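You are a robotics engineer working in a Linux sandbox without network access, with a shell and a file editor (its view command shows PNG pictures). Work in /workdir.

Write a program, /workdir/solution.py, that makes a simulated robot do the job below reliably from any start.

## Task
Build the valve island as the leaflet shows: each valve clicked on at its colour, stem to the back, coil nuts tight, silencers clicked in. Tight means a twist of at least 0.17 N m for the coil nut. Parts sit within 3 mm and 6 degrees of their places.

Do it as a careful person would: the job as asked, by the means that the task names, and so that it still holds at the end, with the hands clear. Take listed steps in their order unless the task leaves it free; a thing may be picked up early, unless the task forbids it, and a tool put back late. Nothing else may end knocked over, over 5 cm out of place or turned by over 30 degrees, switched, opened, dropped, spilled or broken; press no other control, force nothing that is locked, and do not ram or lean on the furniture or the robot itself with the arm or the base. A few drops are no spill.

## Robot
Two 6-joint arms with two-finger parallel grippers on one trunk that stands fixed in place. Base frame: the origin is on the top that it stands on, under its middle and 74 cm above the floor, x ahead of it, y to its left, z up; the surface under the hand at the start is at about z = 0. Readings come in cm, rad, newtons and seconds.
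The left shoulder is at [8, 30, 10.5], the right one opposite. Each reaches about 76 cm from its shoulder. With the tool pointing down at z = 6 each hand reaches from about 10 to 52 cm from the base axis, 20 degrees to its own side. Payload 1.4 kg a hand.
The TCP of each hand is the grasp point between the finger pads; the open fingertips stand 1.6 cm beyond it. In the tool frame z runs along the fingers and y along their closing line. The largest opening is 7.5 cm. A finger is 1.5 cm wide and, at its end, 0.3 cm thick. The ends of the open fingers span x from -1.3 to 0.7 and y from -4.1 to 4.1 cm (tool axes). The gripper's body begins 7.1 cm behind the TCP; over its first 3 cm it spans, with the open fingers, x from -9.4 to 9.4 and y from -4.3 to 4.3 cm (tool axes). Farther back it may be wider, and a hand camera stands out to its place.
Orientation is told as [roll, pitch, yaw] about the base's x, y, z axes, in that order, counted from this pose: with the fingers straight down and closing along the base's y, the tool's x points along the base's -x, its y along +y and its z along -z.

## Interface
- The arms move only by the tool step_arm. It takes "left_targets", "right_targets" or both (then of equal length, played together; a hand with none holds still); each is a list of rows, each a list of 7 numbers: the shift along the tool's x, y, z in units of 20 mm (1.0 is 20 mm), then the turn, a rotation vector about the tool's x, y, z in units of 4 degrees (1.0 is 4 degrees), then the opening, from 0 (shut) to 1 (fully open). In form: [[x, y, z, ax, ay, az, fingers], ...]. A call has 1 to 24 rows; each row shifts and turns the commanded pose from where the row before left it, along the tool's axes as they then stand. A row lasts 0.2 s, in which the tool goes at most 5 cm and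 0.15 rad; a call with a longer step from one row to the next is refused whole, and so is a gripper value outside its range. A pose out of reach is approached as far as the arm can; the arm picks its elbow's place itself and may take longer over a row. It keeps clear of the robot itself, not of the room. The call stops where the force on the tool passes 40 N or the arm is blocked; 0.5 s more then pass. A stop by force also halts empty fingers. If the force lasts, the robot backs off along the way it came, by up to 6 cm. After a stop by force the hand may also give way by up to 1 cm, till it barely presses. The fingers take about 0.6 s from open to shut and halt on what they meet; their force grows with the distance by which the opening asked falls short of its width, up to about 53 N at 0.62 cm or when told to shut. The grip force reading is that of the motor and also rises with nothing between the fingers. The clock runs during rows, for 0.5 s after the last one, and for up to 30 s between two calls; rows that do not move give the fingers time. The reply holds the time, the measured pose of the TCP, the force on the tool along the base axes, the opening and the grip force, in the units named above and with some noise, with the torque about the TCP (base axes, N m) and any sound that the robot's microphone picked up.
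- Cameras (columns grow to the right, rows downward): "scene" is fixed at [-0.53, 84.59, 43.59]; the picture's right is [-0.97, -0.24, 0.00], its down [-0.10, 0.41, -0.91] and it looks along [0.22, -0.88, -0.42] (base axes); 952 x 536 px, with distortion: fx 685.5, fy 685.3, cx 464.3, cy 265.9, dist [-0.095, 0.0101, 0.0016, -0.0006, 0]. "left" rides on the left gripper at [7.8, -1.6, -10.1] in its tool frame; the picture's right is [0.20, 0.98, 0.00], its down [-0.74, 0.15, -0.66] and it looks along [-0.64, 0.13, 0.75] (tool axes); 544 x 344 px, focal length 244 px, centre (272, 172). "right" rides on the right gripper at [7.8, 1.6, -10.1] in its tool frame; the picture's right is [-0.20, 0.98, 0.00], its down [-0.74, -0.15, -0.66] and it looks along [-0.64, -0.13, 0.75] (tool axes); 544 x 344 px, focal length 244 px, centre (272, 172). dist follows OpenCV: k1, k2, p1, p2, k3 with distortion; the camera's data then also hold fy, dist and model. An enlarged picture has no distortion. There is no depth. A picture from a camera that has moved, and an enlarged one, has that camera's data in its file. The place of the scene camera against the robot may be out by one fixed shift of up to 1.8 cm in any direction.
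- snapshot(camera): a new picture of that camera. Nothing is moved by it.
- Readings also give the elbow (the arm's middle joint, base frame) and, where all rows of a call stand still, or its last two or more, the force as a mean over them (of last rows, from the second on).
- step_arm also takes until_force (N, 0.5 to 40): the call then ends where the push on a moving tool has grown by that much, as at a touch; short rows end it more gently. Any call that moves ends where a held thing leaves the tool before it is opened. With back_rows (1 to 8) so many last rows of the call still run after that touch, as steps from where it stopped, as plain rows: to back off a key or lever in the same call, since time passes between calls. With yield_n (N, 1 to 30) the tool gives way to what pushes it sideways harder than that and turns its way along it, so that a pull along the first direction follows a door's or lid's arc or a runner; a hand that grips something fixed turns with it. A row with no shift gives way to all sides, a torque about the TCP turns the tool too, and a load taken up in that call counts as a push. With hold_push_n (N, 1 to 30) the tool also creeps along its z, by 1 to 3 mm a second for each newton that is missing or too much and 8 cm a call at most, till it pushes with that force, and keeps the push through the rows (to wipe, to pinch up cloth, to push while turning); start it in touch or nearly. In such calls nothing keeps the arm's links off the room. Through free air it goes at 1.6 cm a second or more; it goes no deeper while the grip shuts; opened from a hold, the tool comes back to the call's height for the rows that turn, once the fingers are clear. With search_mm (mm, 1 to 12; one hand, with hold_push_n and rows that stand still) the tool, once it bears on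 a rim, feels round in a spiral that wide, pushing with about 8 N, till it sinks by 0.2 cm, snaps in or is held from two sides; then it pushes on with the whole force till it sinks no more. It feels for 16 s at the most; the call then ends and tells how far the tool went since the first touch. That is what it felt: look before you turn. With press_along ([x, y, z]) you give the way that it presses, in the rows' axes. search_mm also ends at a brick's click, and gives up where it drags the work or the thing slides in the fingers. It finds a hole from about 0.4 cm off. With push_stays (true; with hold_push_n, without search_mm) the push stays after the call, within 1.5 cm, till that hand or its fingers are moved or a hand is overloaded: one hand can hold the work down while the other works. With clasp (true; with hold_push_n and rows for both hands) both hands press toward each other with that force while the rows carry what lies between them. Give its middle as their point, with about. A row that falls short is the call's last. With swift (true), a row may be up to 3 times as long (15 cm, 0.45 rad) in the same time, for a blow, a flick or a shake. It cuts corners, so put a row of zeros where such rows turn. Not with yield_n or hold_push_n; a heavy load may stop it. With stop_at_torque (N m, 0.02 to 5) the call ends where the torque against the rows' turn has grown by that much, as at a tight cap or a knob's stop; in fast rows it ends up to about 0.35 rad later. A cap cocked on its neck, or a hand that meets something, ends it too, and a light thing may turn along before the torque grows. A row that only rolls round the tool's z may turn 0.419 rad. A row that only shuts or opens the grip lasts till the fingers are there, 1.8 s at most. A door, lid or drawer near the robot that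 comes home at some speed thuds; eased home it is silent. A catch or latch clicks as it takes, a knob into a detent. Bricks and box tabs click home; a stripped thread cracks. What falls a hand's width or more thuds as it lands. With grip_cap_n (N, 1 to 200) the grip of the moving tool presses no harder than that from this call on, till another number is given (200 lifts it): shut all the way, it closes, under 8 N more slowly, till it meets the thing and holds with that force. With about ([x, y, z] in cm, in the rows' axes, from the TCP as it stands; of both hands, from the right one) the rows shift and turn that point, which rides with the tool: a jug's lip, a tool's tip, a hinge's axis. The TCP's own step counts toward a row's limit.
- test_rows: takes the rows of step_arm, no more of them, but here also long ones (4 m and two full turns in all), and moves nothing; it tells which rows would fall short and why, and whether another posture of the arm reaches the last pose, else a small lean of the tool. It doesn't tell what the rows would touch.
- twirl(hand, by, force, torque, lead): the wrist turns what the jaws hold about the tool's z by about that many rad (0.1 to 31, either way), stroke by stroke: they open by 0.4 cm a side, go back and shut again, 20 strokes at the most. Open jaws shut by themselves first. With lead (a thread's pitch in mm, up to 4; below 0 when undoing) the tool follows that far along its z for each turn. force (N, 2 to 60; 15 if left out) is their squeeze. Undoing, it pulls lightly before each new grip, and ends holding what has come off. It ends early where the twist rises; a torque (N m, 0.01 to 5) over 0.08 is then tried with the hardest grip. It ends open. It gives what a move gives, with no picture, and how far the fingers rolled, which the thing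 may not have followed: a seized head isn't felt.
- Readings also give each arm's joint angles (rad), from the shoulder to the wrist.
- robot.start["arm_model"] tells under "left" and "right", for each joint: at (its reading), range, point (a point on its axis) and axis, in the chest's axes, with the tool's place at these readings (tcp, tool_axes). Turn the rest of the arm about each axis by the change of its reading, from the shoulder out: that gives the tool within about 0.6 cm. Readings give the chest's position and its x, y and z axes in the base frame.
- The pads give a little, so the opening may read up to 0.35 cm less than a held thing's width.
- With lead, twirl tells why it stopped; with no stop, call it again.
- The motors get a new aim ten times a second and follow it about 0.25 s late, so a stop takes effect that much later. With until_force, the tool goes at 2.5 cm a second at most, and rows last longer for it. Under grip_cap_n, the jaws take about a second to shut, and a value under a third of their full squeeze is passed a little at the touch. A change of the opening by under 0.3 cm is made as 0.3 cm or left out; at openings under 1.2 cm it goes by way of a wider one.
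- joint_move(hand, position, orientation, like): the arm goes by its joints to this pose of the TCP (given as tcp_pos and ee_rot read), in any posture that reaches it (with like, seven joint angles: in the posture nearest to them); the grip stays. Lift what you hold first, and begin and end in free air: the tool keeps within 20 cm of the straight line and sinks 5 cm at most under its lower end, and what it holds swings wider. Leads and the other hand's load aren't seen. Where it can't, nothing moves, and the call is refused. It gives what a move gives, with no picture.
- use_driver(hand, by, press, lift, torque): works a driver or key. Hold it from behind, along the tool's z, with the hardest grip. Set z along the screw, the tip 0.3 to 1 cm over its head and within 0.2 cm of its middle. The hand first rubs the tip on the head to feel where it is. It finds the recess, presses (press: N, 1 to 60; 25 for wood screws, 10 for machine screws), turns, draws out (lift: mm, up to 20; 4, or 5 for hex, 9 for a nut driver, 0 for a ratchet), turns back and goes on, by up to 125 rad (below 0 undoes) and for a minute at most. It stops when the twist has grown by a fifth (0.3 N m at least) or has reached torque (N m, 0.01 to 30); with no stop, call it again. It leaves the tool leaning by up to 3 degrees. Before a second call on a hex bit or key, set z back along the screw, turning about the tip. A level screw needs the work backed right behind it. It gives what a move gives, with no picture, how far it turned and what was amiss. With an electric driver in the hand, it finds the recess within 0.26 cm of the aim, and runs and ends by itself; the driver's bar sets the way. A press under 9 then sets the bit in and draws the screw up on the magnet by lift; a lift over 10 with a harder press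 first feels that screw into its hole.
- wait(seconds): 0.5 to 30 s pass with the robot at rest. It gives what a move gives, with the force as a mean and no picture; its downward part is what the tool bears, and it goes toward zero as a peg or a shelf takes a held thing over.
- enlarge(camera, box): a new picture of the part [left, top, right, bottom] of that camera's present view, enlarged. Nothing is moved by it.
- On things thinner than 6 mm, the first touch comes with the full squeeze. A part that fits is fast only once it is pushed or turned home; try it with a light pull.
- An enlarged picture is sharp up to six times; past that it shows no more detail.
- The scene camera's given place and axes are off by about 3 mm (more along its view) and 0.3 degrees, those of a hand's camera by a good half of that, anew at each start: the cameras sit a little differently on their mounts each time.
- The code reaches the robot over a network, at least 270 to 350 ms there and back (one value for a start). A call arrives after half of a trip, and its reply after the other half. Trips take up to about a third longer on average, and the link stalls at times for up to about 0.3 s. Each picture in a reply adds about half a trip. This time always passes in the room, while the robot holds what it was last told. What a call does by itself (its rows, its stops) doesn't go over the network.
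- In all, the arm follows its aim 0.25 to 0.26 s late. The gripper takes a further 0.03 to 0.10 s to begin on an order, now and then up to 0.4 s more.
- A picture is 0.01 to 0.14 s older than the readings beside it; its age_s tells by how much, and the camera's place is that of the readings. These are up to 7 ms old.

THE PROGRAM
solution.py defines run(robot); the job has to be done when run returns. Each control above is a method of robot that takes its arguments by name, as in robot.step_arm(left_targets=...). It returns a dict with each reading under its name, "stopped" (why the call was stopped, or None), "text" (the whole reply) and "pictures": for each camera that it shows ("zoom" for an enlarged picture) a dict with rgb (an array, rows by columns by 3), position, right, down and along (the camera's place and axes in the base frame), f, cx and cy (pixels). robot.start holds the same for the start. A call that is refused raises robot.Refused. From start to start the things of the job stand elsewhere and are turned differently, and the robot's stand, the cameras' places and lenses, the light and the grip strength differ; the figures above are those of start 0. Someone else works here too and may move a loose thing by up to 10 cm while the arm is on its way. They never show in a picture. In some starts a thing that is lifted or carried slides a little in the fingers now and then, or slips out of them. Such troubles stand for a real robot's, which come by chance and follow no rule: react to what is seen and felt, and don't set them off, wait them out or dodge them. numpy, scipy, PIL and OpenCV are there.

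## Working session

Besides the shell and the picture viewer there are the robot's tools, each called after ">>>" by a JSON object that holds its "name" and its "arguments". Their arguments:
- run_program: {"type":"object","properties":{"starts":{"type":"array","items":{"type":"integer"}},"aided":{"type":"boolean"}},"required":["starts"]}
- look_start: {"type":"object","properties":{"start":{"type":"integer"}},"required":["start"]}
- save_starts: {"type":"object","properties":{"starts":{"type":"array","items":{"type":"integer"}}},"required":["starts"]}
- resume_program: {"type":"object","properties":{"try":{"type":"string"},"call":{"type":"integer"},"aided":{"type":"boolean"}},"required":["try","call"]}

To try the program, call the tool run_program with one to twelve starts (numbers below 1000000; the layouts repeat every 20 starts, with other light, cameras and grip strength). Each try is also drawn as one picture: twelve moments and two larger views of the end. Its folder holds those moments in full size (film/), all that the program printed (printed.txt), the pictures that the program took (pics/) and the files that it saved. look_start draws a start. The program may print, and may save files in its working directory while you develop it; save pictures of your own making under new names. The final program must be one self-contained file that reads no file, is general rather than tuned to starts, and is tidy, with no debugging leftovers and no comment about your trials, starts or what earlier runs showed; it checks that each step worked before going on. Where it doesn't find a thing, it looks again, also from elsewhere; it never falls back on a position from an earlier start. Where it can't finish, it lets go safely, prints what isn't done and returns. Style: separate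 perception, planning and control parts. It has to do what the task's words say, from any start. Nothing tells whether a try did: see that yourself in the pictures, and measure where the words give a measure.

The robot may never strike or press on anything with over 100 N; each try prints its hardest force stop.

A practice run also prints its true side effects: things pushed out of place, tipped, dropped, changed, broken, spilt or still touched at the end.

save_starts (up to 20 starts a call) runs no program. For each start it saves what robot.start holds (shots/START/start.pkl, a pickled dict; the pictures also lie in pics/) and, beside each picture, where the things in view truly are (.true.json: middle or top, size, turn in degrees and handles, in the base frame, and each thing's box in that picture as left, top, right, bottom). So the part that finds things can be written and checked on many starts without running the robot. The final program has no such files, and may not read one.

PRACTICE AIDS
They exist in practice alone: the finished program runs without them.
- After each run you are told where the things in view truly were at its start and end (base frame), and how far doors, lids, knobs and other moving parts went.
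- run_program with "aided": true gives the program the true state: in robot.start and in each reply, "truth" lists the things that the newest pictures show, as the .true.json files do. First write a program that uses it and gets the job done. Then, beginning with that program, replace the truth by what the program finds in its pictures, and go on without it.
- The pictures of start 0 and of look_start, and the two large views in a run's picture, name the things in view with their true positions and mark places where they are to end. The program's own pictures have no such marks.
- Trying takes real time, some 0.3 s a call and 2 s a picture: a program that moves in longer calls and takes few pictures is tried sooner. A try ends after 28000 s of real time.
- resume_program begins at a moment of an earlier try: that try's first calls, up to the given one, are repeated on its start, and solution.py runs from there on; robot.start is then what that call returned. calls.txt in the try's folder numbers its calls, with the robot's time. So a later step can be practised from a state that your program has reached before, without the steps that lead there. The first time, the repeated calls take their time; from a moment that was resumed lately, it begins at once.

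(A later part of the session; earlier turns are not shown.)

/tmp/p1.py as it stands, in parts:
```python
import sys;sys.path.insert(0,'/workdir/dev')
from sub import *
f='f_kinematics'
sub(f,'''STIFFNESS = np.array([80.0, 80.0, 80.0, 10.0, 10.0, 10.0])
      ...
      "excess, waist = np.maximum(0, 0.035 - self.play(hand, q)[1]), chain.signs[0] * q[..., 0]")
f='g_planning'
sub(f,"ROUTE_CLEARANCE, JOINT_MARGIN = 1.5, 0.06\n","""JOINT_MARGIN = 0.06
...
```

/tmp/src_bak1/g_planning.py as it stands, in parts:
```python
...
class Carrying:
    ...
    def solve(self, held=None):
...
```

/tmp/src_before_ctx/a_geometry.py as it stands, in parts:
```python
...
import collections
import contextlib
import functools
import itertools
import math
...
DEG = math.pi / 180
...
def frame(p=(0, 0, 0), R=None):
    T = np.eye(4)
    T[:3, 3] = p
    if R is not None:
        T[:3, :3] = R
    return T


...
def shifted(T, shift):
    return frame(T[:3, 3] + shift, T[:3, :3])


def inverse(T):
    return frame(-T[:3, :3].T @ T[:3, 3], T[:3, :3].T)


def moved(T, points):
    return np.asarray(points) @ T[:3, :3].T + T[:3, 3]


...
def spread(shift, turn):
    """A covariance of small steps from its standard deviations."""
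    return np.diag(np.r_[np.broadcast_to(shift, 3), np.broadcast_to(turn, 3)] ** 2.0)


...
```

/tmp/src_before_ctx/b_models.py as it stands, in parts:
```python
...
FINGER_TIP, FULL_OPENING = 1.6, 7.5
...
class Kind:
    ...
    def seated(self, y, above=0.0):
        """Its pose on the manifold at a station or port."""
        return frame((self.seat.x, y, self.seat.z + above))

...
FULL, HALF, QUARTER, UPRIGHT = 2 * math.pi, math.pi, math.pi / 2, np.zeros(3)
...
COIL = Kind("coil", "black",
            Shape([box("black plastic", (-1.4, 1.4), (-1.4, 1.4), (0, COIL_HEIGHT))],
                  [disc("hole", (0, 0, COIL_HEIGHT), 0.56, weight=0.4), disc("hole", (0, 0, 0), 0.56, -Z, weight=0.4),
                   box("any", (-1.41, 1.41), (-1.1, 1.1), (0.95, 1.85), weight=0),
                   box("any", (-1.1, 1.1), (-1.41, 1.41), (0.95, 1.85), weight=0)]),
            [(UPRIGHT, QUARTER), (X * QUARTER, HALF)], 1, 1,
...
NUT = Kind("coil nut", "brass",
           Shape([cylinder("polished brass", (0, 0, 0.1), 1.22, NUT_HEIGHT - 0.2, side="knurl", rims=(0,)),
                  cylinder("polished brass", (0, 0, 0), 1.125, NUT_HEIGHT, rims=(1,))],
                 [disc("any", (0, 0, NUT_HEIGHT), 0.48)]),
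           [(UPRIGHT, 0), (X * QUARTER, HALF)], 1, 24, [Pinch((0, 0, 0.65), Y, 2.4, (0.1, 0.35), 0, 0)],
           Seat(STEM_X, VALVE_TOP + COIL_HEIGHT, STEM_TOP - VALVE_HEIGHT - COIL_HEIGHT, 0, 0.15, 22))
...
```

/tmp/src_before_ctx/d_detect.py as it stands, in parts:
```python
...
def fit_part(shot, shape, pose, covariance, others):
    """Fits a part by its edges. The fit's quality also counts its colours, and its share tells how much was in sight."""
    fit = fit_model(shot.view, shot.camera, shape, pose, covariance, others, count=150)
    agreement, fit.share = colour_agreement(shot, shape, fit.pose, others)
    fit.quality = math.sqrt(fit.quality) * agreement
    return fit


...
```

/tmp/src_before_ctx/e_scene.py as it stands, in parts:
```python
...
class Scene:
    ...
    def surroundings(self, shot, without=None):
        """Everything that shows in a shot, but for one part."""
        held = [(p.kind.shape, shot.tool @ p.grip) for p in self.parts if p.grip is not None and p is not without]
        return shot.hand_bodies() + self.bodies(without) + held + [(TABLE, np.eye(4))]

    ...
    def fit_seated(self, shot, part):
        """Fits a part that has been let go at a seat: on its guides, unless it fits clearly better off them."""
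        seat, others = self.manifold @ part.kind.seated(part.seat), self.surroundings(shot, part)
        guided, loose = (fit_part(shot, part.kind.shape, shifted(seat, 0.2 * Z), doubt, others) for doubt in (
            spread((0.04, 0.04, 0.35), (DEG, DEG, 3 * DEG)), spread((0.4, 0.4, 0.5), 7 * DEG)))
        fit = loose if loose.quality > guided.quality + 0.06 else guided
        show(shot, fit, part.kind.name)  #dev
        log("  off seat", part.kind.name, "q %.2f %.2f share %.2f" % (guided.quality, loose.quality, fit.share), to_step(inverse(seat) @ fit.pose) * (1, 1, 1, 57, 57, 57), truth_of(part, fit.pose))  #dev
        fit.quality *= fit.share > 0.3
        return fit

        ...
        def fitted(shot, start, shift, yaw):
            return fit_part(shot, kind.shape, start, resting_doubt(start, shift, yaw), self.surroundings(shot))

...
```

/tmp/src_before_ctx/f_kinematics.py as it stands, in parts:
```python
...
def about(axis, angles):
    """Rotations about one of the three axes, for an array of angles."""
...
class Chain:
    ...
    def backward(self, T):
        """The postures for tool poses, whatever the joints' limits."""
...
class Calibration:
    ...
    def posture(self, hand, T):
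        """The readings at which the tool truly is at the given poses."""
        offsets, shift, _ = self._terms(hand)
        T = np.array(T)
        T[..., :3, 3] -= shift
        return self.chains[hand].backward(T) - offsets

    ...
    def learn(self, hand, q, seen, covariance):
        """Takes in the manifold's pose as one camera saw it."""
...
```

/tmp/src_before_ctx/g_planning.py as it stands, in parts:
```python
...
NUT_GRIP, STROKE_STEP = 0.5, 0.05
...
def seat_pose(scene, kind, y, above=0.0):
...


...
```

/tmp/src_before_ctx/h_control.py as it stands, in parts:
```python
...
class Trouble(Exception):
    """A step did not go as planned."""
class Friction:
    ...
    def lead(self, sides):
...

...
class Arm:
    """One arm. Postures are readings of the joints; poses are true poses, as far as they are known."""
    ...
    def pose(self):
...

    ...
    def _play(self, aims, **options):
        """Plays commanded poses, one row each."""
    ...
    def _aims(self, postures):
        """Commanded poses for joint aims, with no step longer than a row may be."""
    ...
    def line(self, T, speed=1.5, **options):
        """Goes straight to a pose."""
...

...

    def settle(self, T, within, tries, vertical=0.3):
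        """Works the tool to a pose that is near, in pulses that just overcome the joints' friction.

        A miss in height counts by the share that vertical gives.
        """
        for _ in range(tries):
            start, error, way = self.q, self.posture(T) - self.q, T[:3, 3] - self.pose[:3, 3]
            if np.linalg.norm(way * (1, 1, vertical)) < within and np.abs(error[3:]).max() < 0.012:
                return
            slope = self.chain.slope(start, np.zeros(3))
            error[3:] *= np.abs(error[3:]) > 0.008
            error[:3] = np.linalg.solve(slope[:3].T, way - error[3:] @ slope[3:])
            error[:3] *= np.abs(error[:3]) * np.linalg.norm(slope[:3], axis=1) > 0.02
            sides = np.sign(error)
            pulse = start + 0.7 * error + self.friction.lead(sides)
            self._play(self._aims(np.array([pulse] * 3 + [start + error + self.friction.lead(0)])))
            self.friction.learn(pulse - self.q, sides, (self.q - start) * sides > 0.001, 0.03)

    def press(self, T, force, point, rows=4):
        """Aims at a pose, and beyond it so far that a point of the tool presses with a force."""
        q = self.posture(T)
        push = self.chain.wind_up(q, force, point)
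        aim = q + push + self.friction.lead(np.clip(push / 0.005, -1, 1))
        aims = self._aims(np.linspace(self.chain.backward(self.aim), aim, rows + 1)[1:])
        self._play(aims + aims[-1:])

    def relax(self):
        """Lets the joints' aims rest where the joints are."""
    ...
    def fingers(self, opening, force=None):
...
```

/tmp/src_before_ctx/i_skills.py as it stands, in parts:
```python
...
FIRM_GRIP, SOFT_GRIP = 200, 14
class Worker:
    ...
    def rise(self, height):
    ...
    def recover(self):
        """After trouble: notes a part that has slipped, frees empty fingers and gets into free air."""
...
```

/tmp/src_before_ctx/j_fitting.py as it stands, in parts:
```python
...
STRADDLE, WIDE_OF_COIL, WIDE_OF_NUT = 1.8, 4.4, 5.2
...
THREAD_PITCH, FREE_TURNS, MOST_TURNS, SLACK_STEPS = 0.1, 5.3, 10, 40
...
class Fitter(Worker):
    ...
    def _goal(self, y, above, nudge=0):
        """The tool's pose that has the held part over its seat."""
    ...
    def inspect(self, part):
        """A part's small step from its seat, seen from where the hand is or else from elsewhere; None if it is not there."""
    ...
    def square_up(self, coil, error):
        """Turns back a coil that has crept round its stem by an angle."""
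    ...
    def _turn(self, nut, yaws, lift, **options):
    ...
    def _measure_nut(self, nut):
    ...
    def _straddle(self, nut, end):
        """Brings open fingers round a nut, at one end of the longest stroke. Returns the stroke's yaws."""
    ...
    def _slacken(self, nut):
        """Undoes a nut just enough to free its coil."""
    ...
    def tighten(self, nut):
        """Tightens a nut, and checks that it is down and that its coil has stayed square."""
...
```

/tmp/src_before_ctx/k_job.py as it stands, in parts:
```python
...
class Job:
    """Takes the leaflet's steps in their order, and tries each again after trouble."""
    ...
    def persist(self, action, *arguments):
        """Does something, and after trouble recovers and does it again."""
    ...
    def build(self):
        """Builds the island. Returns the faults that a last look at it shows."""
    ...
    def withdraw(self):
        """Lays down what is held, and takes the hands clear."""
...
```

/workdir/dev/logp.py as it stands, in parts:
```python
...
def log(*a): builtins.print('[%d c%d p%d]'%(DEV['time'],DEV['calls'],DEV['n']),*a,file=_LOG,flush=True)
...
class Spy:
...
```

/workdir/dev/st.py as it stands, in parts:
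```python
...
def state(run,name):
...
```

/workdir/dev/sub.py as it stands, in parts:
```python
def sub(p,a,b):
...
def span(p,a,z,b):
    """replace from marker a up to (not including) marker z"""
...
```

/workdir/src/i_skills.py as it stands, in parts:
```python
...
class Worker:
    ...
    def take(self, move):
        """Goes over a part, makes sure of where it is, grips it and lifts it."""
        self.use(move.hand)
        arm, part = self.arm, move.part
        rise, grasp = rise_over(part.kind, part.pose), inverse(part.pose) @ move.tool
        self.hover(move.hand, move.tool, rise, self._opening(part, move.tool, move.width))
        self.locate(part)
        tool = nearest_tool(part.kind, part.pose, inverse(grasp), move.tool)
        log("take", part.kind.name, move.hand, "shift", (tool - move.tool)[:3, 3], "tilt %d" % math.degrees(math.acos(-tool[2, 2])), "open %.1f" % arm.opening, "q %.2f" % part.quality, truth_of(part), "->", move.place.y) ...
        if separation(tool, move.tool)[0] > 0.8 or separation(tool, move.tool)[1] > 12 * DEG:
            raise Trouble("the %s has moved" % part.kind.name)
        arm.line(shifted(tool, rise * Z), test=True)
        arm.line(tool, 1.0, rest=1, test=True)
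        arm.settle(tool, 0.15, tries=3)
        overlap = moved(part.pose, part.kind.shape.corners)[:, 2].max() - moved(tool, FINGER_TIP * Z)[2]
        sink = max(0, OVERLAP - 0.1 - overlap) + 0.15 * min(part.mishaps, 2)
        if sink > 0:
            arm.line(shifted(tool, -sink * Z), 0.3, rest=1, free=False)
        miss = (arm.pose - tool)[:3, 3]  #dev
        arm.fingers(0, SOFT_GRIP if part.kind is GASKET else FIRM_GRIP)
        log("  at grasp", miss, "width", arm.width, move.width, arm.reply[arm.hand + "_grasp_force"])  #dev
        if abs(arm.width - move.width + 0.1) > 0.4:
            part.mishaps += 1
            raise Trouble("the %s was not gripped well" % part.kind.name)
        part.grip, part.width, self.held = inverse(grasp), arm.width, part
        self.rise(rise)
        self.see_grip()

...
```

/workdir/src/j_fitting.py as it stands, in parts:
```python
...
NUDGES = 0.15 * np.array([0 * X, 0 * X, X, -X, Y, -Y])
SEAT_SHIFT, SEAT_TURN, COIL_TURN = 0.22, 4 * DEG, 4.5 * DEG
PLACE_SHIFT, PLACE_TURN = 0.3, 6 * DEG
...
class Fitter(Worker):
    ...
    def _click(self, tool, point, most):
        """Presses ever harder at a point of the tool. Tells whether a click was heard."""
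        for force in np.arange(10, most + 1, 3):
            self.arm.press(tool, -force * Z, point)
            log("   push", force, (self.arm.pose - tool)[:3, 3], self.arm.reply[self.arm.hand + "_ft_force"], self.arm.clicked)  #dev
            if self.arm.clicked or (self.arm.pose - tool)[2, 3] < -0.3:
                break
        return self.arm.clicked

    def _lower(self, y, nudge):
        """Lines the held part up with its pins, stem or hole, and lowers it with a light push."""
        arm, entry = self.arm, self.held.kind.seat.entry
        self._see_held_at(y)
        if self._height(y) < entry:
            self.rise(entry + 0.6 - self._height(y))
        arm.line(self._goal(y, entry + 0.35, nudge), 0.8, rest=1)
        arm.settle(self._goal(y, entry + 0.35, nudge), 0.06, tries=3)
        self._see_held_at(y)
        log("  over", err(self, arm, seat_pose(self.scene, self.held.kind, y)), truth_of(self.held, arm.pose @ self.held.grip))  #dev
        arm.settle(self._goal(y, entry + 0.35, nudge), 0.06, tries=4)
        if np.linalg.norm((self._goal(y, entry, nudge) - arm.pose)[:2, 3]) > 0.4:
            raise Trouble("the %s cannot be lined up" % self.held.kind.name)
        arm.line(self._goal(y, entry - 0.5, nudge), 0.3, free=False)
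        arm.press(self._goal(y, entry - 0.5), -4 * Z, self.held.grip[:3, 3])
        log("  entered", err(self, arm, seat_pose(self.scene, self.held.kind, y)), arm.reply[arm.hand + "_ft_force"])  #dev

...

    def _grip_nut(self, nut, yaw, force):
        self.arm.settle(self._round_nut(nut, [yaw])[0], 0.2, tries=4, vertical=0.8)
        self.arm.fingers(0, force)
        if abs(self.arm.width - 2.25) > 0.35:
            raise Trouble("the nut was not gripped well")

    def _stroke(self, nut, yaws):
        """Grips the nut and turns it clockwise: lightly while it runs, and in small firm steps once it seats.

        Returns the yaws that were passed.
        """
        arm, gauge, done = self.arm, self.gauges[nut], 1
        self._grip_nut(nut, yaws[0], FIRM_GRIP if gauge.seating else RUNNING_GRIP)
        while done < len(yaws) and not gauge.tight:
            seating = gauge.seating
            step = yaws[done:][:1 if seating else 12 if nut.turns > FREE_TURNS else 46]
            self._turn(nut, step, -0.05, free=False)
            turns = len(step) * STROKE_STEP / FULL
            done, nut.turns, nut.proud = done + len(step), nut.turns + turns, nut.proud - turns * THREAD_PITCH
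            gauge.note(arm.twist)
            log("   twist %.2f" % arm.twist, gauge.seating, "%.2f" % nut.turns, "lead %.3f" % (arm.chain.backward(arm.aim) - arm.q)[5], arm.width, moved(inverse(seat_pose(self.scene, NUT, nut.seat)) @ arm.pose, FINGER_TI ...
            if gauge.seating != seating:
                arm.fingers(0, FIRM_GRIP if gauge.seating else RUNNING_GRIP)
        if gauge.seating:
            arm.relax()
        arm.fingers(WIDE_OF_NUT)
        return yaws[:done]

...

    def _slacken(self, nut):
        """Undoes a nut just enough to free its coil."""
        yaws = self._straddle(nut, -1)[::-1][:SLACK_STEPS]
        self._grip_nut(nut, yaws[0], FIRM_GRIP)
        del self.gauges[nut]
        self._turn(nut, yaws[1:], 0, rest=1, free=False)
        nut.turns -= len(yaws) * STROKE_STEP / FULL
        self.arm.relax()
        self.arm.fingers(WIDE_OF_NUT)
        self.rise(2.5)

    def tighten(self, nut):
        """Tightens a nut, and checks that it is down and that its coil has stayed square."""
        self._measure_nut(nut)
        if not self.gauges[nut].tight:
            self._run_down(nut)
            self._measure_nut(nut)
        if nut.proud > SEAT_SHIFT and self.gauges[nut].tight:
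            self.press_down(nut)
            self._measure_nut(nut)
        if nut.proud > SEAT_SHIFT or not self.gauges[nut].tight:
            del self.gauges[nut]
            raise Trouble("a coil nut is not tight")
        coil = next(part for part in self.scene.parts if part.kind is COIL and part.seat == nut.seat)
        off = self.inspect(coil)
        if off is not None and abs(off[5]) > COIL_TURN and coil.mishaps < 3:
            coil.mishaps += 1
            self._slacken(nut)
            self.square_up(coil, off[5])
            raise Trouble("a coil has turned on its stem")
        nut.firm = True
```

```bash
cd /workdir; sed -i "s/f='f_kinematics'/f='f_kinematics.py'/; s/f='g_planning'/f='g_planning.py'/" /tmp/p1.py; python /tmp/p1.py; cat > /tmp/p2.py <<'P'
import sys;sys.path.insert(0,'/workdir/dev')
from sub import *
sub('a_geometry.py','import contextlib\n','import contextlib\nimport copy\n')
f='h_control.py'
span(f,'    def settle(self','    def press(self','''    def settle(self, T, within, tries, vertical=0.3, worst=0.45):
        """Works the tool to a pose that is near, in pulses that just overcome the joints' friction.

        A miss in height counts by the share that vertical gives; one beyond the worst is trouble.
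        """
        friction = copy.deepcopy(self.friction)
        for pulses_left in range(tries, -1, -1):
            start, error, way = self.q, self.posture(T) - self.q, T[:3, 3] - self.pose[:3, 3]
            miss = np.linalg.norm(way * (1, 1, vertical))
            if not pulses_left or miss < within and np.abs(error[3:]).max() < 0.012:
                break
            slope = self.chain.slope(start, np.zeros(3))
            error[3:] *= np.abs(error[3:]) > 0.008
            error[:3] = np.linalg.solve(slope[:3].T, way - error[3:] @ slope[3:])
            error[:3] *= np.abs(error[:3]) * np.linalg.norm(slope[:3], axis=1) > 0.02
            sides = np.sign(error)
            aims = self._aims(start + np.array([0.7 * error + self.friction.lead(sides)] * 3 + [error + self.friction.lead(0)]))
            self._play(aims)
            self.friction.learn(self.chain.backward(aims[-2]) - self.q, sides, (self.q - start) * sides > 0.001, 0.03)
        if miss > within: log("    unsettled", way, tries, self.q)  #dev
        if np.linalg.norm(way) > 0.3:
            self.friction = friction
        if miss > worst:
            raise Trouble("the %s hand does not get to its place" % self.hand)

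''')
f='i_skills.py'
sub(f,'''        arm.line(shifted(tool, rise * Z), test=True)
        arm.line(tool, 1.0, rest=1, test=True)
        arm.settle(tool, 0.15, tries=3)
''','''        arm.line(shifted(tool, rise * Z), test=True)
        arm.settle(shifted(tool, rise * Z), 0.35, tries=3, worst=0.6)
        arm.line(tool, 1.0, rest=1, test=True)
        arm.settle(tool, 0.15, tries=5, vertical=0.5)
''')
f='j_fitting.py'
sub(f,'COIL_TURN = 0.22, 4 * DEG, 4.5 * DEG','COIL_TURN = 0.22, 4 * DEG, 5.2 * DEG')
sub(f,'''            self.arm.press(tool, -force * Z, point)
''','''            try:
                self.arm.press(tool, -force * Z, point)
            except Trouble:
                if not self.arm.clicked:
                    raise
''')
sub(f,'''        arm.settle(self._goal(y, entry + 0.35, nudge), 0.06, tries=3)
''','''        arm.settle(self._goal(y, entry + 0.35, nudge), 0.06, tries=3, worst=0.8)
''')
sub(f,'''        if np.linalg.norm((self._goal(y, entry, nudge) - arm.pose)[:2, 3]) > 0.4:
            raise Trouble("the %s cannot be lined up" % self.held.kind.name)
''','')
sub(f,"0.2, tries=4, vertical=0.8)","0.22, tries=8, vertical=1.0, worst=0.32)")
sub(f,'''    def _grip_nut(self''','''    def _fingertips(self, nut):
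        """Where the fingertips are, from the middle of the top of a nut's coil."""
        return moved(inverse(seat_pose(self.scene, NUT, nut.seat)) @ self.arm.pose, FINGER_TIP * Z)

    def _grip_nut(self''')
sub(f,"moved(inverse(seat_pose(self.scene, NUT, nut.seat)) @ arm.pose, FINGER_TIP * Z))  #dev\n","""self._fingertips(nut))  #dev
            if self._fingertips(nut)[2] < 0.15:
                break
""")
sub(f,"Returns the yaws that were passed.","The stroke ends early if the fingertips sink towards the coil. Returns the yaws that were passed.")
span(f,'    def _slacken(self','    def tighten(self','''    def _slacken(self, nut):
        """Undoes a nut just enough to free its coil, in small steps; gives up if the fingers roll off it."""
        yaws = self._straddle(nut, -1)[::-1][:SLACK_STEPS]
        self._grip_nut(nut, yaws[0], FIRM_GRIP)
        del self.gauges[nut]
        for yaw in yaws[1:]:
            self._turn(nut, [yaw], 0, free=False)
            nut.turns -= STROKE_STEP / FULL
            log("   slack %.2f" % self.arm.twist, "lead %.3f" % (self.arm.chain.backward(self.arm.aim) - self.arm.q)[5], self.arm.width, self._fingertips(nut))  #dev
            if np.linalg.norm(self._fingertips(nut)[:2]) > 0.5:
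                break
        self.arm.relax()
        self.arm.fingers(WIDE_OF_NUT)
        self.rise(2.5)

''')
f='e_scene.py'
span(f,'''        seat, others = self.manifold @ part.kind.seated(part.seat), self.surroundings(shot, part)
        guided, loose''','''        fit = loose if''','''        def fitted(turn, doubt):
            return fit_part(shot, part.kind.shape, seat @ frame(0.2 * Z, about(2, turn * DEG)), doubt, others)

        seat, others = self.manifold @ part.kind.seated(part.seat), self.surroundings(shot, part)
        on_guides = spread((0.04, 0.04, 0.35), (DEG, DEG, 3 * DEG))
        guided, loose = fitted(0, on_guides), fitted(0, spread((0.4, 0.4, 0.5), 7 * DEG))
        if part.kind is COIL and guided.quality < 0.65:
            spun = max((fitted(turn, on_guides) for turn in range(-40, 41, 10) if turn), key=lambda fit: fit.quality)
            guided = spun if spun.quality > guided.quality + 0.1 else guided
''')
P
python /tmp/p2.py; grep -h "off seat coil q" runs/041*/log.txt | awk '{print $8,$9,$11}' | sort -n | head -20
cat > dev/e17.py <<'P'
_settle0=Arm.settle
def _settle1(self,T,*a,**k):
    p=self._play
    def play(aims,**o):
        p(aims,**o);log('      pulse',(self.pose-T)[:3,3],'dq',((self.q-self.posture(T))*1000).round(),'lead',((self.chain.backward(aims[0])-self.q)*1000).round())
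    log('    settle',(self.pose-T)[:3,3],(self.posture(T)*1000).round(),'fr',(self.friction.state.T*1000).round().tolist())
    self._play=play
    try: return _settle0(self,T,*a,**k)
    finally: del self._play
Arm.settle=_settle1
def run(robot):
    j=Job(Spy(robot));w=j.fitter;sc=w.scene
    nut=[p for p in sc.parts if p.kind is NUT and p.mounted][-1];coil=next(p for p in sc.parts if p.kind is COIL and p.seat==nut.seat)
    nut.firm=False;w.gauges[nut]
    try:
        w._slacken(nut);w._measure_nut(nut);log('coil',w.inspect(coil))
        w.square_up(coil,-60*DEG);log('coil',w.inspect(coil))
    except Trouble as t: log('T',t);w.recover()
    j.persist(j.install,NUT,[nut.seat])
    log('DONE');j.build();j.withdraw()
P
dev/rb.sh 041_start29 p11 e17.py
```

```text
0.19 0.25 0.65
0.21 0.17 0.64
0.21 0.74 0.48
0.25 0.32 0.35
0.29 0.48 0.42
0.33 0.54 0.46
0.37 0.38 0.45
0.39 0.38 0.53
0.40 0.41 0.45
0.43 0.43 0.46
0.43 0.43 0.46
0.44 0.45 0.48
0.45 0.50 0.51
0.47 0.48 0.45
0.48 0.52 0.50
0.50 0.50 0.50
0.52 0.53 0.48
0.54 0.55 0.43
0.57 0.59 0.58
0.57 0.61 0.49runs/041_start29/state_p11.pkl call 706
```

>>> {"name": "resume_program", "arguments": {"try": "041_start29", "call": 706, "aided": true}}

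```text
start 29: the program crashed; ended at 2175 s after 298 calls; force stops 1, the hardest at 40 N; side effects: none; picture: runs/047_start29/film.png
truly, at the start (base frame, cm): black gasket middle [48.2, 8.8, 1.6], turned -90.0 degrees; black gasket middle [48.2, 2.8, 1.6], turned -90.0 degrees; solenoid coil middle [23.2, -22.2, 1.4], turned -114.0 degrees; black gasket middle [48.2, -3.2, 1.6], turned -90.0 degrees; solenoid coil middle [28.8, -21.6, 1.4], turned -100.0 degrees; red valve middle [40.6, -5.2, 1.6], turned 167.0 degrees; coil nut middle [15.4, 16.1, 0.7], turned -77.0 degrees; yellow valve middle [38.4, 13.8, 1.6], turned 97.0 degrees; coil nut middle [24.3, 23.6, 0.7], turned -73.0 degrees; blue valve middle [41.5, 3.9, 1.6], turned -55.0 degrees; coil nut middle [40.1, 27.5, 0.7], turned -48.0 degrees; silencer middle [48.2, -9.2, 2.9], turned -90.0 degrees; silencer middle [43.5, -14.8, 0.9], turned -130.0 degrees; valve ball middle [43.7, 36.0, 2.1], turned -90.0 degrees; valve ball middle [43.7, 40.4, 2.1], turned -90.0 degrees; red gasket middle [43.7, 45.4, 1.6], turned -90.0 degrees
truly, at the end (base frame, cm): black gasket middle [29.2, 3.6, 2.8], turned -90.0 degrees; solenoid coil middle [30.2, 3.6, 7.4], turned -91.0 degrees; black gasket middle [29.2, -2.2, 2.8], turned -91.0 degrees; solenoid coil middle [30.1, -8.0, 7.4], turned -57.0 degrees; black gasket middle [29.2, -8.0, 2.8], turned -89.0 degrees; solenoid coil middle [30.2, -2.3, 7.4], turned -90.0 degrees; red valve middle [29.2, 3.6, 6.4], turned -91.0 degrees; coil nut middle [30.2, -8.1, 9.6], turned 81.0 degrees; yellow valve middle [29.2, -2.2, 6.4], turned -90.0 degrees; coil nut middle [30.2, 3.6, 9.5], turned -130.0 degrees; blue valve middle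 [29.2, -8.0, 6.4], turned -91.0 degrees; coil nut middle [30.2, -2.2, 9.4], turned -41.0 degrees; silencer middle [48.2, -9.2, 2.9], turned -90.0 degrees; silencer middle [43.5, -14.8, 0.9], turned -130.0 degrees; valve head body middle [29.9, 45.0, 3.3], turned -90.0 degrees; red gasket middle [43.7, 51.2, 1.6], turned -90.0 degrees
Traceback (most recent call last):
  File "solution.py", line 2902, in run
    log('DONE');j.build();j.withdraw()
                ~~~~~~~^^
  File "solution.py", line 2772, in build
    self.persist(self.install, kind, left)
    ~~~~~~~~~~~~^^^^^^^^^^^^^^^^^^^^^^^^^^
  File "solution.py", line 2729, in persist
    raise Trouble(reason)
<run_path>.Trouble: the right hand does not get to its place
```

```bash
cd /workdir; grep -v "pulse\|  settle" runs/047_start29/log.txt | cut -c1-190 | head -230
```

```text
[1611 c715 p104]    slack 0.09 lead -0.011 2.16 [ 0.05 -0.06  0.51]
[1612 c716 p104]    slack -0.13 lead -0.010 2.12 [-0.01 -0.15  0.49]
[1613 c717 p104]    slack -0.24 lead -0.036 2.12 [-0.01 -0.13  0.5 ]
[1614 c718 p104]    slack -0.37 lead -0.050 2.12 [-0.03 -0.1   0.5 ]
[1615 c719 p104]    slack -0.34 lead -0.051 2.12 [-0.02 -0.13  0.5 ]
[1617 c720 p104]    slack -0.29 lead -0.044 2.12 [ 0.03 -0.09  0.5 ]
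[1618 c721 p104]    slack -0.26 lead -0.045 2.12 [-0.13  0.01  0.53]
[1619 c722 p104]    slack -0.22 lead -0.037 2.12 [ 0.03 -0.13  0.52]
[1620 c723 p104]    slack -0.18 lead -0.035 2.12 [-0.08 -0.02  0.51]
[1622 c724 p104]    slack -0.18 lead -0.027 2.12 [-0.01 -0.09  0.51]
[1623 c725 p104]    slack -0.15 lead -0.026 2.12 [-0.11 -0.04  0.51]
[1624 c726 p104]    slack -0.16 lead -0.022 2.12 [-0.13 -0.04  0.51]
[1625 c727 p104]    slack -0.13 lead -0.020 2.12 [-0.14 -0.04  0.53]
[1627 c728 p104]    slack -0.10 lead -0.021 2.12 [-0.11 -0.05  0.51]
[1628 c729 p104]    slack -0.10 lead -0.014 2.12 [-0.12 -0.05  0.52]
[1629 c730 p104]    slack -0.10 lead -0.015 2.12 [-0.11 -0.05  0.53]
[1630 c731 p104]    slack -0.07 lead -0.016 2.12 [-0.1  -0.04  0.53]
[1631 c732 p104]    slack -0.11 lead -0.018 2.12 [-0.13 -0.02  0.53]
[1633 c733 p104]    slack -0.07 lead -0.018 2.12 [-0.09 -0.04  0.54]
[1634 c734 p104]    slack -0.04 lead -0.016 2.12 [-0.09 -0.    0.54]
[1635 c735 p104]    slack -0.10 lead -0.019 2.12 [-0.13  0.01  0.55]
[1636 c736 p104]    slack -0.11 lead -0.021 2.12 [-0.09 -0.01  0.55]
[1637 c737 p104]    slack -0.09 lead -0.018 2.12 [-0.1  -0.03  0.54]
[1639 c738 p104]    slack -0.09 lead -0.018 2.12 [-0.1  -0.03  0.54]
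[1640 c739 p104]    slack -0.07 lead -0.018 2.12 [-0.1  -0.03  0.56]
[1641 c740 p104]    slack -0.07 lead -0.018 2.12 [-0.1  -0.04  0.56]
[1643 c741 p104]    slack -0.09 lead -0.021 2.12 [-0.1  -0.03  0.56]
[1644 c742 p104]    slack -0.08 lead -0.016 2.12 [-0.1  -0.03  0.57]
[1645 c743 p104]    slack -0.07 lead -0.020 2.12 [-0.1  -0.02  0.56]
[1646 c744 p104]    slack -0.08 lead -0.016 2.12 [-0.11 -0.02  0.57]
[1648 c745 p104]    slack -0.08 lead -0.017 2.12 [-0.11 -0.02  0.58]
[1649 c746 p104]    slack -0.05 lead -0.019 2.12 [-0.12 -0.01  0.58]
[1650 c747 p104]    slack -0.05 lead -0.018 2.12 [-0.12  0.02  0.58]
[1651 c748 p104]    slack -0.10 lead -0.020 2.12 [-0.12  0.02  0.59]
[1653 c749 p104]    slack -0.09 lead -0.019 2.12 [-0.12  0.02  0.59]
[1654 c750 p104]    slack -0.09 lead -0.018 2.12 [-0.11  0.03  0.6 ]
[1655 c751 p104]    slack -0.05 lead -0.017 2.11 [-0.13  0.02  0.59]
[1657 c752 p104]    slack -0.07 lead -0.019 2.11 [-0.12  0.03  0.6 ]
[1658 c753 p104]    slack -0.05 lead -0.018 2.11 [-0.12  0.03  0.6 ]
[1664 c757 p105]   off seat coil nut q 0.86 0.85 share 1.00 [-0.01  0.    0.08  0.15 -0.21 -0.01] TRUTH [30.2, -2.2, 9.5] yaw 64.0 tilt 0 err [ 0.08 -0.03  0.03]
[1664 c758 p106]   off seat coil q 0.51 0.53 share 0.51 [ 0.03  0.02 -0.11 -0.5   1.04  0.57] TRUTH [30.2, -2.3, 7.4] yaw -89.0 tilt 0 err [ 0.14  0.1  -0.11]
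[1671 c762 p108]   off seat coil q 0.53 0.54 share 0.50 [ 0.04  0.03 -0.13  0.21 -0.3   0.78] TRUTH [30.2, -2.3, 7.4] yaw -89.0 tilt 0 err [ 0.12  0.11 -0.13]
[1676 c766 p110]   off seat coil q 0.81 0.82 share 0.53 [-0.01  0.04 -0.13 -0.04 -0.08  0.42] TRUTH [30.2, -2.3, 7.4] yaw -89.0 tilt 0 err [ 0.1   0.12 -0.13]
[1676 c766 p110] coil [-0.01  0.04 -0.13 -0.   -0.    0.01]
[1676 c766 p110] T the coil cannot be reached on its seat
[1676 c767 p111]   off seat coil nut q 0.85 0.85 share 1.00 [-0.   -0.01  0.03  0.28  0.24 -0.  ] TRUTH [30.2, -2.2, 9.5] yaw 64.0 tilt 0 err [ 0.11 -0.03 -0.02]
[1692 c774 p112]    twist 0.07 False 6.10 lead 0.028 2.27 [-0.05 -0.15  0.51]
[1695 c775 p112]    twist 0.10 False 6.20 lead 0.026 2.27 [-0.12 -0.14  0.49]
[1697 c776 p112]    twist 0.17 False 6.29 lead 0.035 2.3 [-0.21 -0.25  0.45]
[1700 c777 p112]    twist 0.37 True 6.39 lead 0.059 2.2 [0.04 0.11 0.46]
[1702 c779 p112]    twist 0.45 True 6.40 lead 0.064 2.16 [ 0.06 -0.    0.45]
[1704 c780 p112]    twist 0.50 True 6.41 lead 0.066 2.16 [ 0.09 -0.    0.45]
[1709 c783 p112] tighten right 82 True [0.   0.   0.35 0.4 ] 6.405986459448802
[1709 c784 p113]   off seat coil nut q 0.83 0.84 share 1.00 [ 0.   -0.01 -0.   -0.39 -0.14  0.02] TRUTH [30.2, -2.2, 9.4] yaw -41.0 tilt 0 err [ 0.1  -0.04  0.05]
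[1709 c785 p114]   off seat coil q 0.53 0.54 share 0.48 [ 0.01 -0.01 -0.07  0.55 -0.5   0.47] TRUTH [30.2, -2.3, 7.4] yaw -90.0 tilt 0 err [ 0.09  0.04 -0.07]
[1716 c789 p116]   off seat coil q 0.89 0.91 share 0.47 [-0.05  0.04 -0.18 -0.23 -0.43 -0.07] TRUTH [30.2, -2.3, 7.4] yaw -90.0 tilt 0 err [ 0.05  0.12 -0.18]
[1716 c789 p116] DONE
[1716 c789 p116] STATE survey
[1726 c792 p117] take coil nut right shift [0.1  0.12 0.05] tilt 0 open 4.4 q 0.74 TRUTH [15.4, 16.1, 0.7] yaw -77.0 tilt 0 err [-0.01  0.08 -0.01] -> -5.8
[1741 c802 p117]     unsettled [0.14 0.27 0.03] 5 [1.25 0.87 1.01 1.31 1.54 1.52]
[1743 c803 p117]   at grasp [-0.14 -0.27 -0.03] width 2.12 2.4 58.3
[1745 c805 p118]   grip q 0.90 share 0.92 [-0.13 -0.03 -0.25  0.05  0.51  0.  ]
[1751 c808 p119]   grip q 0.92 share 0.93 [ 0.01  0.01 -0.03 -0.07  0.4   0.  ]
[1758 c812 p119]     unsettled [0.07 0.01 0.04] 3 [0.65 0.38 1.41 1.39 1.54 0.39]
[1758 c813 p120]   grip q 0.92 share 0.92 [ 0.01  0.01 -0.02 -0.06  0.04  0.  ]
[1758 c813 p120]   over [-0.05  0.02  1.21  0.43  0.22  0.  ] TRUTH [30.2, -8.1, 10.6] yaw -52.0 tilt 1 err [0.06 0.06 0.06]
[1763 c815 p120]   entered [-0.01  0.02  0.57  0.2  -0.02 -0.  ] [1.1, 0.5, 7.7]
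[1770 c819 p121]   grip q 0.85 share 0.94 [-0.   -0.   -0.01 -0.14  0.36  0.  ]
[1770 c819 p121]   started 33 [ 0.02 -0.03  0.56] TRUTH [30.2, -8.0, 10.0] yaw -143.0 tilt 0 err [ 0.12 -0.07  0.01]
[1776 c823 p122]   off seat coil nut q 0.72 0.73 share 1.00 [ 0.03  0.01  0.58  0.02 -0.06  0.03] TRUTH [30.2, -8.0, 10.0] yaw -143.0 tilt 0 err [ 0.12 -0.02  0.03]
[1804 c831 p123]    twist 0.08 False 0.63 lead 0.024 2.16 [ 0.1  -0.16  1.05]
[1809 c832 p123]    twist 0.07 False 0.91 lead 0.032 2.16 [-0.06 -0.23  0.96]
[1829 c837 p123]    twist 0.08 False 1.27 lead 0.024 2.16 [ 0.11 -0.15  0.97]
[1834 c838 p123]    twist 0.10 False 1.55 lead 0.036 2.14 [-0.05 -0.23  0.89]
[1856 c843 p123]    twist 0.07 False 1.92 lead 0.031 2.16 [ 0.11 -0.08  0.84]
[1860 c844 p123]    twist 0.08 False 2.20 lead 0.032 2.16 [-0.02 -0.29  0.77]
[1881 c849 p123]    twist 0.07 False 2.56 lead 0.030 2.14 [ 0.16 -0.1   0.79]
[1885 c850 p123]    twist 0.06 False 2.84 lead 0.029 2.14 [-0.03 -0.34  0.71]
[1918 c862 p123]    twist 0.05 False 3.21 lead 0.028 2.14 [ 0.15 -0.2   0.53]
[1922 c863 p123]    twist 0.07 False 3.49 lead 0.026 2.14 [-0.01 -0.41  0.45]
[1952 c873 p123]    twist 0.05 False 3.85 lead 0.026 2.16 [ 0.13 -0.2   0.48]
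[1956 c874 p123]    twist 0.07 False 4.13 lead 0.027 2.16 [-0.03 -0.37  0.38]
[1981 c885 p123]     unsettled [0.19 0.18 0.19] 8 [ 0.84  0.17  1.71  1.31  1.54 -1.9 ]
[1981 c885 p123] TROUBLE the right hand does not get to its place
[1984 c888 p124]   off seat coil nut q 0.90 0.90 share 1.00 [ 0.04 -0.02  0.26  0.07 -0.    0.09] TRUTH [30.2, -8.1, 9.7] yaw -53.0 tilt 0 err [0.12 0.06 0.01]
[2012 c902 p125]    twist 0.10 False 4.50 lead 0.023 2.16 [ 0.11 -0.18  0.43]
[2016 c903 p125]    twist 0.04 False 4.77 lead 0.028 2.16 [-0.05 -0.33  0.34]
[2042 c914 p125]     unsettled [0.21 0.27 0.3 ] 8 [ 0.83  0.17  1.71  1.31  1.54 -1.89]
[2042 c914 p125] TROUBLE the right hand does not get to its place
[2045 c917 p126]   off seat coil nut q 0.90 0.90 share 1.00 [ 0.03 -0.03  0.18 -0.12  0.23  0.  ] TRUTH [30.2, -8.1, 9.6] yaw 81.0 tilt 0 err [0.1  0.05 0.03]
[2064 c929 p127]     unsettled [0.24 0.24 0.33] 8 [ 0.83  0.18  1.71  1.3   1.54 -1.9 ]
[2064 c929 p127] TROUBLE the right hand does not get to its place
[2067 c932 p128]   off seat coil nut q 0.90 0.90 share 1.00 [ 0.03 -0.03  0.17 -0.13  0.33 -0.01] TRUTH [30.2, -8.1, 9.6] yaw 81.0 tilt 0 err [0.11 0.06 0.02]
[2086 c944 p129]     unsettled [0.4  0.34 0.45] 8 [ 0.84  0.17  1.72  1.31  1.54 -1.9 ]
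[2086 c944 p129] TROUBLE the right hand does not get to its place
[2089 c947 p130]   off seat coil nut q 0.90 0.90 share 1.00 [ 0.03 -0.04  0.19 -0.06  0.23  0.02] TRUTH [30.2, -8.1, 9.6] yaw 81.0 tilt 1 err [0.1  0.05 0.04]
[2108 c959 p131]     unsettled [0.24 0.22 0.28] 8 [ 0.83  0.17  1.71  1.3   1.54 -1.9 ]
[2108 c959 p131] TROUBLE the right hand does not get to its place
[2111 c962 p132]   off seat coil nut q 0.90 0.90 share 1.00 [ 0.03 -0.03  0.17 -0.17  0.24  0.01] TRUTH [30.2, -8.1, 9.6] yaw 81.0 tilt 1 err [0.1  0.05 0.02]
[2130 c974 p133]     unsettled [0.29 0.27 0.29] 8 [ 0.83  0.17  1.72  1.31  1.54 -1.9 ]
[2130 c974 p133] TROUBLE the right hand does not get to its place
[2133 c977 p134]   off seat coil nut q 0.90 0.90 share 1.00 [ 0.04 -0.03  0.18 -0.18  0.2  -0.  ] TRUTH [30.2, -8.1, 9.6] yaw 81.0 tilt 1 err [0.11 0.06 0.03]
[2152 c989 p135]     unsettled [0.23 0.27 0.33] 8 [ 0.83  0.17  1.72  1.3   1.54 -1.9 ]
[2152 c989 p135] TROUBLE the right hand does not get to its place
[2155 c992 p136]   off seat coil nut q 0.89 0.89 share 1.00 [ 0.03 -0.03  0.17 -0.03  0.26  0.03] TRUTH [30.2, -8.1, 9.6] yaw 81.0 tilt 1 err [0.11 0.05 0.02]
[2174 c1004 p137]     unsettled [0.23 0.23 0.27] 8 [ 0.83  0.17  1.71  1.3   1.54 -1.9 ]
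[2174 c1004 p137] TROUBLE the right hand does not get to its place
```

```bash
cd /workdir; awk '/\[1860 c844/{f=1} /\[2067 c932/{f=0} f' runs/047_start29/log.txt | cut -c1-220
```

```text
[1860 c844 p123]    twist 0.08 False 2.20 lead 0.032 2.16 [-0.02 -0.29  0.77]
[1873 c847 p123]     settle [-0.05  0.06  0.07] [  836.   172.  1695.  1310.  1540. -1900.] fr [[0.0, 31.0, -51.0, 28.0, 2.0, -3.0], [4.0, 16.0, 16.0, 21.0, 7.0, 10.0]]
[1881 c849 p123]    twist 0.07 False 2.56 lead 0.030 2.14 [ 0.16 -0.1   0.79]
[1885 c850 p123]    twist 0.06 False 2.84 lead 0.029 2.14 [-0.03 -0.34  0.71]
[1898 c853 p123]     settle [-0.24 -0.12  0.04] [  836.   172.  1697.  1307.  1540. -1900.] fr [[-2.0, 40.0, -51.0, 33.0, 3.0, -8.0], [4.0, 14.0, 13.0, 20.0, 7.0, 12.0]]
[1900 c854 p123]       pulse [-0.26 -0.1  -0.08] dq [ 3. -6. 10. -2. -1.  7.] lead [ -8.  56. -69.  32.   3.  -8.]
[1901 c855 p123]       pulse [-0.25 -0.14 -0.13] dq [ 3. -4.  9.  1.  0.  6.] lead [ -9.  57. -72.  31.   2.  -8.]
[1903 c856 p123]       pulse [-0.24 -0.14 -0.12] dq [ 3. -3.  8.  1.  0.  6.] lead [-10.  60. -75.  33.   3.  -8.]
[1905 c857 p123]       pulse [-0.23 -0.15 -0.12] dq [ 2. -3.  8.  1.  0.  6.] lead [-10.  63. -76.  33.   3.  -8.]
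[1906 c858 p123]       pulse [-0.24 -0.15 -0.4 ] dq [ 3.  5. 10. -0.  1.  6.] lead [-12.  58. -79.  35.   2.  -9.]
[1908 c859 p123]       pulse [-0.17 -0.19 -0.32] dq [1. 5. 6. 3. 1. 5.] lead [-10.  24. -76.  30.   3.  -7.]
[1910 c860 p123]       pulse [-0.12 -0.12 -0.12] dq [ 0.  5. -2.  9. -0.  4.] lead [ -5.  23. -71.  28.   4.  -8.]
[1918 c862 p123]    twist 0.05 False 3.21 lead 0.028 2.14 [ 0.15 -0.2   0.53]
[1922 c863 p123]    twist 0.07 False 3.49 lead 0.026 2.14 [-0.01 -0.41  0.45]
[1935 c866 p123]     settle [-0.31 -0.54 -0.44] [  836.   173.  1700.  1305.  1540. -1900.] fr [[-3.0, 44.0, -51.0, 35.0, 3.0, -6.0], [4.0, 16.0, 14.0, 19.0, 7.0, 11.0]]
[1937 c867 p123]       pulse [-0.47 -0.46 -0.44] dq [ 2. -4. 21.  5.  1. -3.] lead [ -1.  63. -80.  32.   4.  -6.]
[1938 c868 p123]       pulse [-0.38 -0.38 -0.41] dq [ 1.  2. 13.  9.  1. -3.] lead [ -8.  61. -81.  31.   2.  -6.]
[1940 c869 p123]       pulse [-0.31 -0.33 -0.3 ] dq [ 1. -1. 13.  6.  1. -3.] lead [ -8.  28. -82.  14.   3.  -6.]
[1942 c870 p123]       pulse [-0.19 -0.16 -0.26] dq [ 1.  3.  6.  5.  1. -3.] lead [ -5.  61. -81.  34.   3.  -7.]
[1943 c871 p123]       pulse [-0.12 -0.06 -0.11] dq [ 2.  4. -0.  6.  1. -2.] lead [ -9.  44. -77.  32.   2.  -7.]
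[1952 c873 p123]    twist 0.05 False 3.85 lead 0.026 2.16 [ 0.13 -0.2   0.48]
[1956 c874 p123]    twist 0.07 False 4.13 lead 0.027 2.16 [-0.03 -0.37  0.38]
[1968 c877 p123]     settle [-0.28 -0.59 -0.58] [  836.   173.  1702.  1302.  1540. -1900.] fr [[-4.0, 46.0, -51.0, 39.0, -3.0, -6.0], [3.0, 16.0, 17.0, 18.0, 6.0, 11.0]]
[1970 c878 p123]       pulse [-0.46 -0.47 -0.61] dq [ 5. -2. 27. -1.  8. -1.] lead [ -3.  46. -85.  37.  -4.  -6.]
[1971 c879 p123]       pulse [-0.31 -0.3  -0.32] dq [ 2. -1. 14.  4.  3. -3.] lead [ -8.  45. -81.  34.  -9.  -4.]
[1973 c880 p123]       pulse [-0.29 -0.24 -0.22] dq [ 3.  2.  6. 10.  3. -2.] lead [-10.  61. -80.  32.  -4.  -7.]
[1975 c881 p123]       pulse [-0.24 -0.26 -0.22] dq [ 1.  2.  6.  9.  2. -2.] lead [ -8.  28. -82.  15.  -1.  -6.]
[1976 c882 p123]       pulse [-0.21 -0.19 -0.21] dq [ 2. -0.  9.  3.  2. -2.] lead [ -6.  29. -84.  15.  -3.  -6.]
[1978 c883 p123]       pulse [-0.18 -0.17 -0.18] dq [ 1.  1.  6.  5.  2. -3.] lead [ -8.  61. -84.  33.  -3.  -6.]
[1980 c884 p123]       pulse [-0.17 -0.16 -0.16] dq [ 1.  1.  5.  5.  2. -3.] lead [ -6.  62. -85.  33.  -3.  -6.]
[1981 c885 p123]       pulse [-0.19 -0.18 -0.19] dq [ 2.  2.  5.  6.  3. -2.] lead [ -6.  63. -88.  33.  -4.  -6.]
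[1981 c885 p123]     unsettled [0.19 0.18 0.19] 8 [ 0.84  0.17  1.71  1.31  1.54 -1.9 ]
[1981 c885 p123] TROUBLE the right hand does not get to its place
[1984 c888 p124]   off seat coil nut q 0.90 0.90 share 1.00 [ 0.04 -0.02  0.26  0.07 -0.    0.09] TRUTH [30.2, -8.1, 9.7] yaw -53.0 tilt 0 err [0.12 0.06 0.01]
[1990 c892 p125]     settle [-0.4  -0.27 -0.29] [  834.   172.  1701.  1304.  1542. -1895.] fr [[-6.0, 44.0, -51.0, 28.0, -1.0, -6.0], [4.0, 16.0, 10.0, 21.0, 8.0, 11.0]]
[1992 c893 p125]       pulse [-0.33 -0.16 -0.31] dq [ 2. -2. 13.  0. -5.  1.] lead [-13.  30. -72.  11.   0.  -7.]
[1993 c894 p125]       pulse [-0.28 -0.25 -0.34] dq [-1. -1. 13.  1. -5.  1.] lead [-12.  61. -76.  30.  -2.  -6.]
[1995 c895 p125]       pulse [-0.26 -0.28 -0.34] dq [-2. -3. 15. -1. -5.  2.] lead [-11.  64. -80.  33.  -0.  -8.]
[1997 c896 p125]       pulse [-0.25 -0.26 -0.37] dq [-3.  1. 12.  1. -7.  1.] lead [ -6.  61. -78.  28.   0.  -5.]
[1998 c897 p125]       pulse [-0.27 -0.27 -0.35] dq [-3. -0. 13.  2. -7.  0.] lead [ -7.  29. -82.  30.  -1.  -6.]
[2000 c898 p125]       pulse [-0.2  -0.17 -0.27] dq [-2.  1.  7.  2. -5.  0.] lead [ -8.  60. -78.  30.  -2.  -7.]
[2002 c899 p125]       pulse [-0.23 -0.13 -0.26] dq [-0.  2.  7.  3. -5.  1.] lead [-14.  44. -81.  30.  -1.  -7.]
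[2003 c900 p125]       pulse [-0.11 -0.12 -0.11] dq [-3.  2.  0.  6. -6. -0.] lead [-12.  44. -76.  28.  -0.  -5.]
[2012 c902 p125]    twist 0.10 False 4.50 lead 0.023 2.16 [ 0.11 -0.18  0.43]
[2016 c903 p125]    twist 0.04 False 4.77 lead 0.028 2.16 [-0.05 -0.33  0.34]
[2028 c906 p125]     settle [-0.39 -0.54 -0.68] [  834.   172.  1703.  1301.  1542. -1895.] fr [[-6.0, 45.0, -51.0, 36.0, -1.0, -9.0], [4.0, 16.0, 16.0, 19.0, 8.0, 12.0]]
[2030 c907 p125]       pulse [-0.51 -0.46 -0.6 ] dq [ 2. -4. 27. -1. -1.  3.] lead [ -4.  30. -83.  34.  -0.  -8.]
[2032 c908 p125]       pulse [-0.49 -0.43 -0.57] dq [ 2. -4. 27. -2. -0.  3.] lead [-13.  63. -92.  38.  -2. -10.]
[2033 c909 p125]       pulse [-0.3  -0.32 -0.39] dq [-0. -2. 18. -1. -1.  1.] lead [-11.  63. -86.  35.  -0.  -7.]
[2035 c910 p125]       pulse [-0.23 -0.17 -0.22] dq [ 2. -1. 10.  1. -1.  1.] lead [-10.  62. -83.  34.  -2.  -9.]
[2037 c911 p125]       pulse [-0.23 -0.19 -0.31] dq [ 1.  3.  8.  3. -1.  2.] lead [-12.  60. -86.  35.  -1. -10.]
[2038 c912 p125]       pulse [-0.22 -0.23 -0.27] dq [-1.  2.  8.  4. -4.  1.] lead [-11.  29. -88.  35.   1.  -9.]
[2040 c913 p125]       pulse [-0.14 -0.19 -0.2 ] dq [-2.  3.  3.  6. -2.  1.] lead [ -7.  60. -86.  35.  -3.  -9.]
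[2042 c914 p125]       pulse [-0.21 -0.27 -0.3 ] dq [-2.  2.  8.  5. -2.  1.] lead [ -4.  61. -94.  37.  -1.  -9.]
[2042 c914 p125]     unsettled [0.21 0.27 0.3 ] 8 [ 0.83  0.17  1.71  1.31  1.54 -1.89]
[2042 c914 p125] TROUBLE the right hand does not get to its place
[2045 c917 p126]   off seat coil nut q 0.90 0.90 share 1.00 [ 0.03 -0.03  0.18 -0.12  0.23  0.  ] TRUTH [30.2, -8.1, 9.6] yaw 81.0 tilt 0 err [0.1  0.05 0.03]
[2050 c921 p127]     settle [-0.38 -0.36 -0.44] [  833.   173.  1703.  1300.  1540. -1899.] fr [[-7.0, 46.0, -51.0, 34.0, -0.0, -9.0], [4.0, 15.0, 10.0, 19.0, 7.0, 12.0]]
[2052 c922 p127]       pulse [-0.42 -0.36 -0.47] dq [ 1. -0. 18.  4. -1. -3.] lead [-13.  60. -73.  31.   1.  -9.]
[2054 c923 p127]       pulse [-0.45 -0.47 -0.49] dq [-1.  0. 18.  8. -2. -3.] lead [-12.  61. -80.  31.   0.  -9.]
[2055 c924 p127]       pulse [-0.39 -0.37 -0.45] dq [ 0. -1. 17.  4. -2. -4.] lead [ -8.  31. -80.  13.  -0.  -8.]
[2057 c925 p127]       pulse [-0.43 -0.36 -0.46] dq [ 2.  0. 17.  6. -1. -3.] lead [-14.  62. -84.  32.  -1. -11.]
[2059 c926 p127]       pulse [-0.38 -0.34 -0.42] dq [ 2. -0. 16.  4.  0. -3.] lead [-15.  64. -87.  35.  -1.  -9.]
[2060 c927 p127]       pulse [-0.33 -0.31 -0.41] dq [ 1.  2. 13.  5.  0. -3.] lead [-14.  63. -86.  32.  -0.  -9.]
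[2062 c928 p127]       pulse [-0.34 -0.3  -0.42] dq [ 2.  2. 13.  5.  0. -3.] lead [-15.  64. -89.  33.  -0. -10.]
[2064 c929 p127]       pulse [-0.24 -0.24 -0.33] dq [-0.  3.  9.  5. -1. -2.] lead [-14.  63. -87.  33.   1. -10.]
[2064 c929 p127]     unsettled [0.24 0.24 0.33] 8 [ 0.83  0.18  1.71  1.3   1.54 -1.9 ]
[2064 c929 p127] TROUBLE the right hand does not get to its place
```

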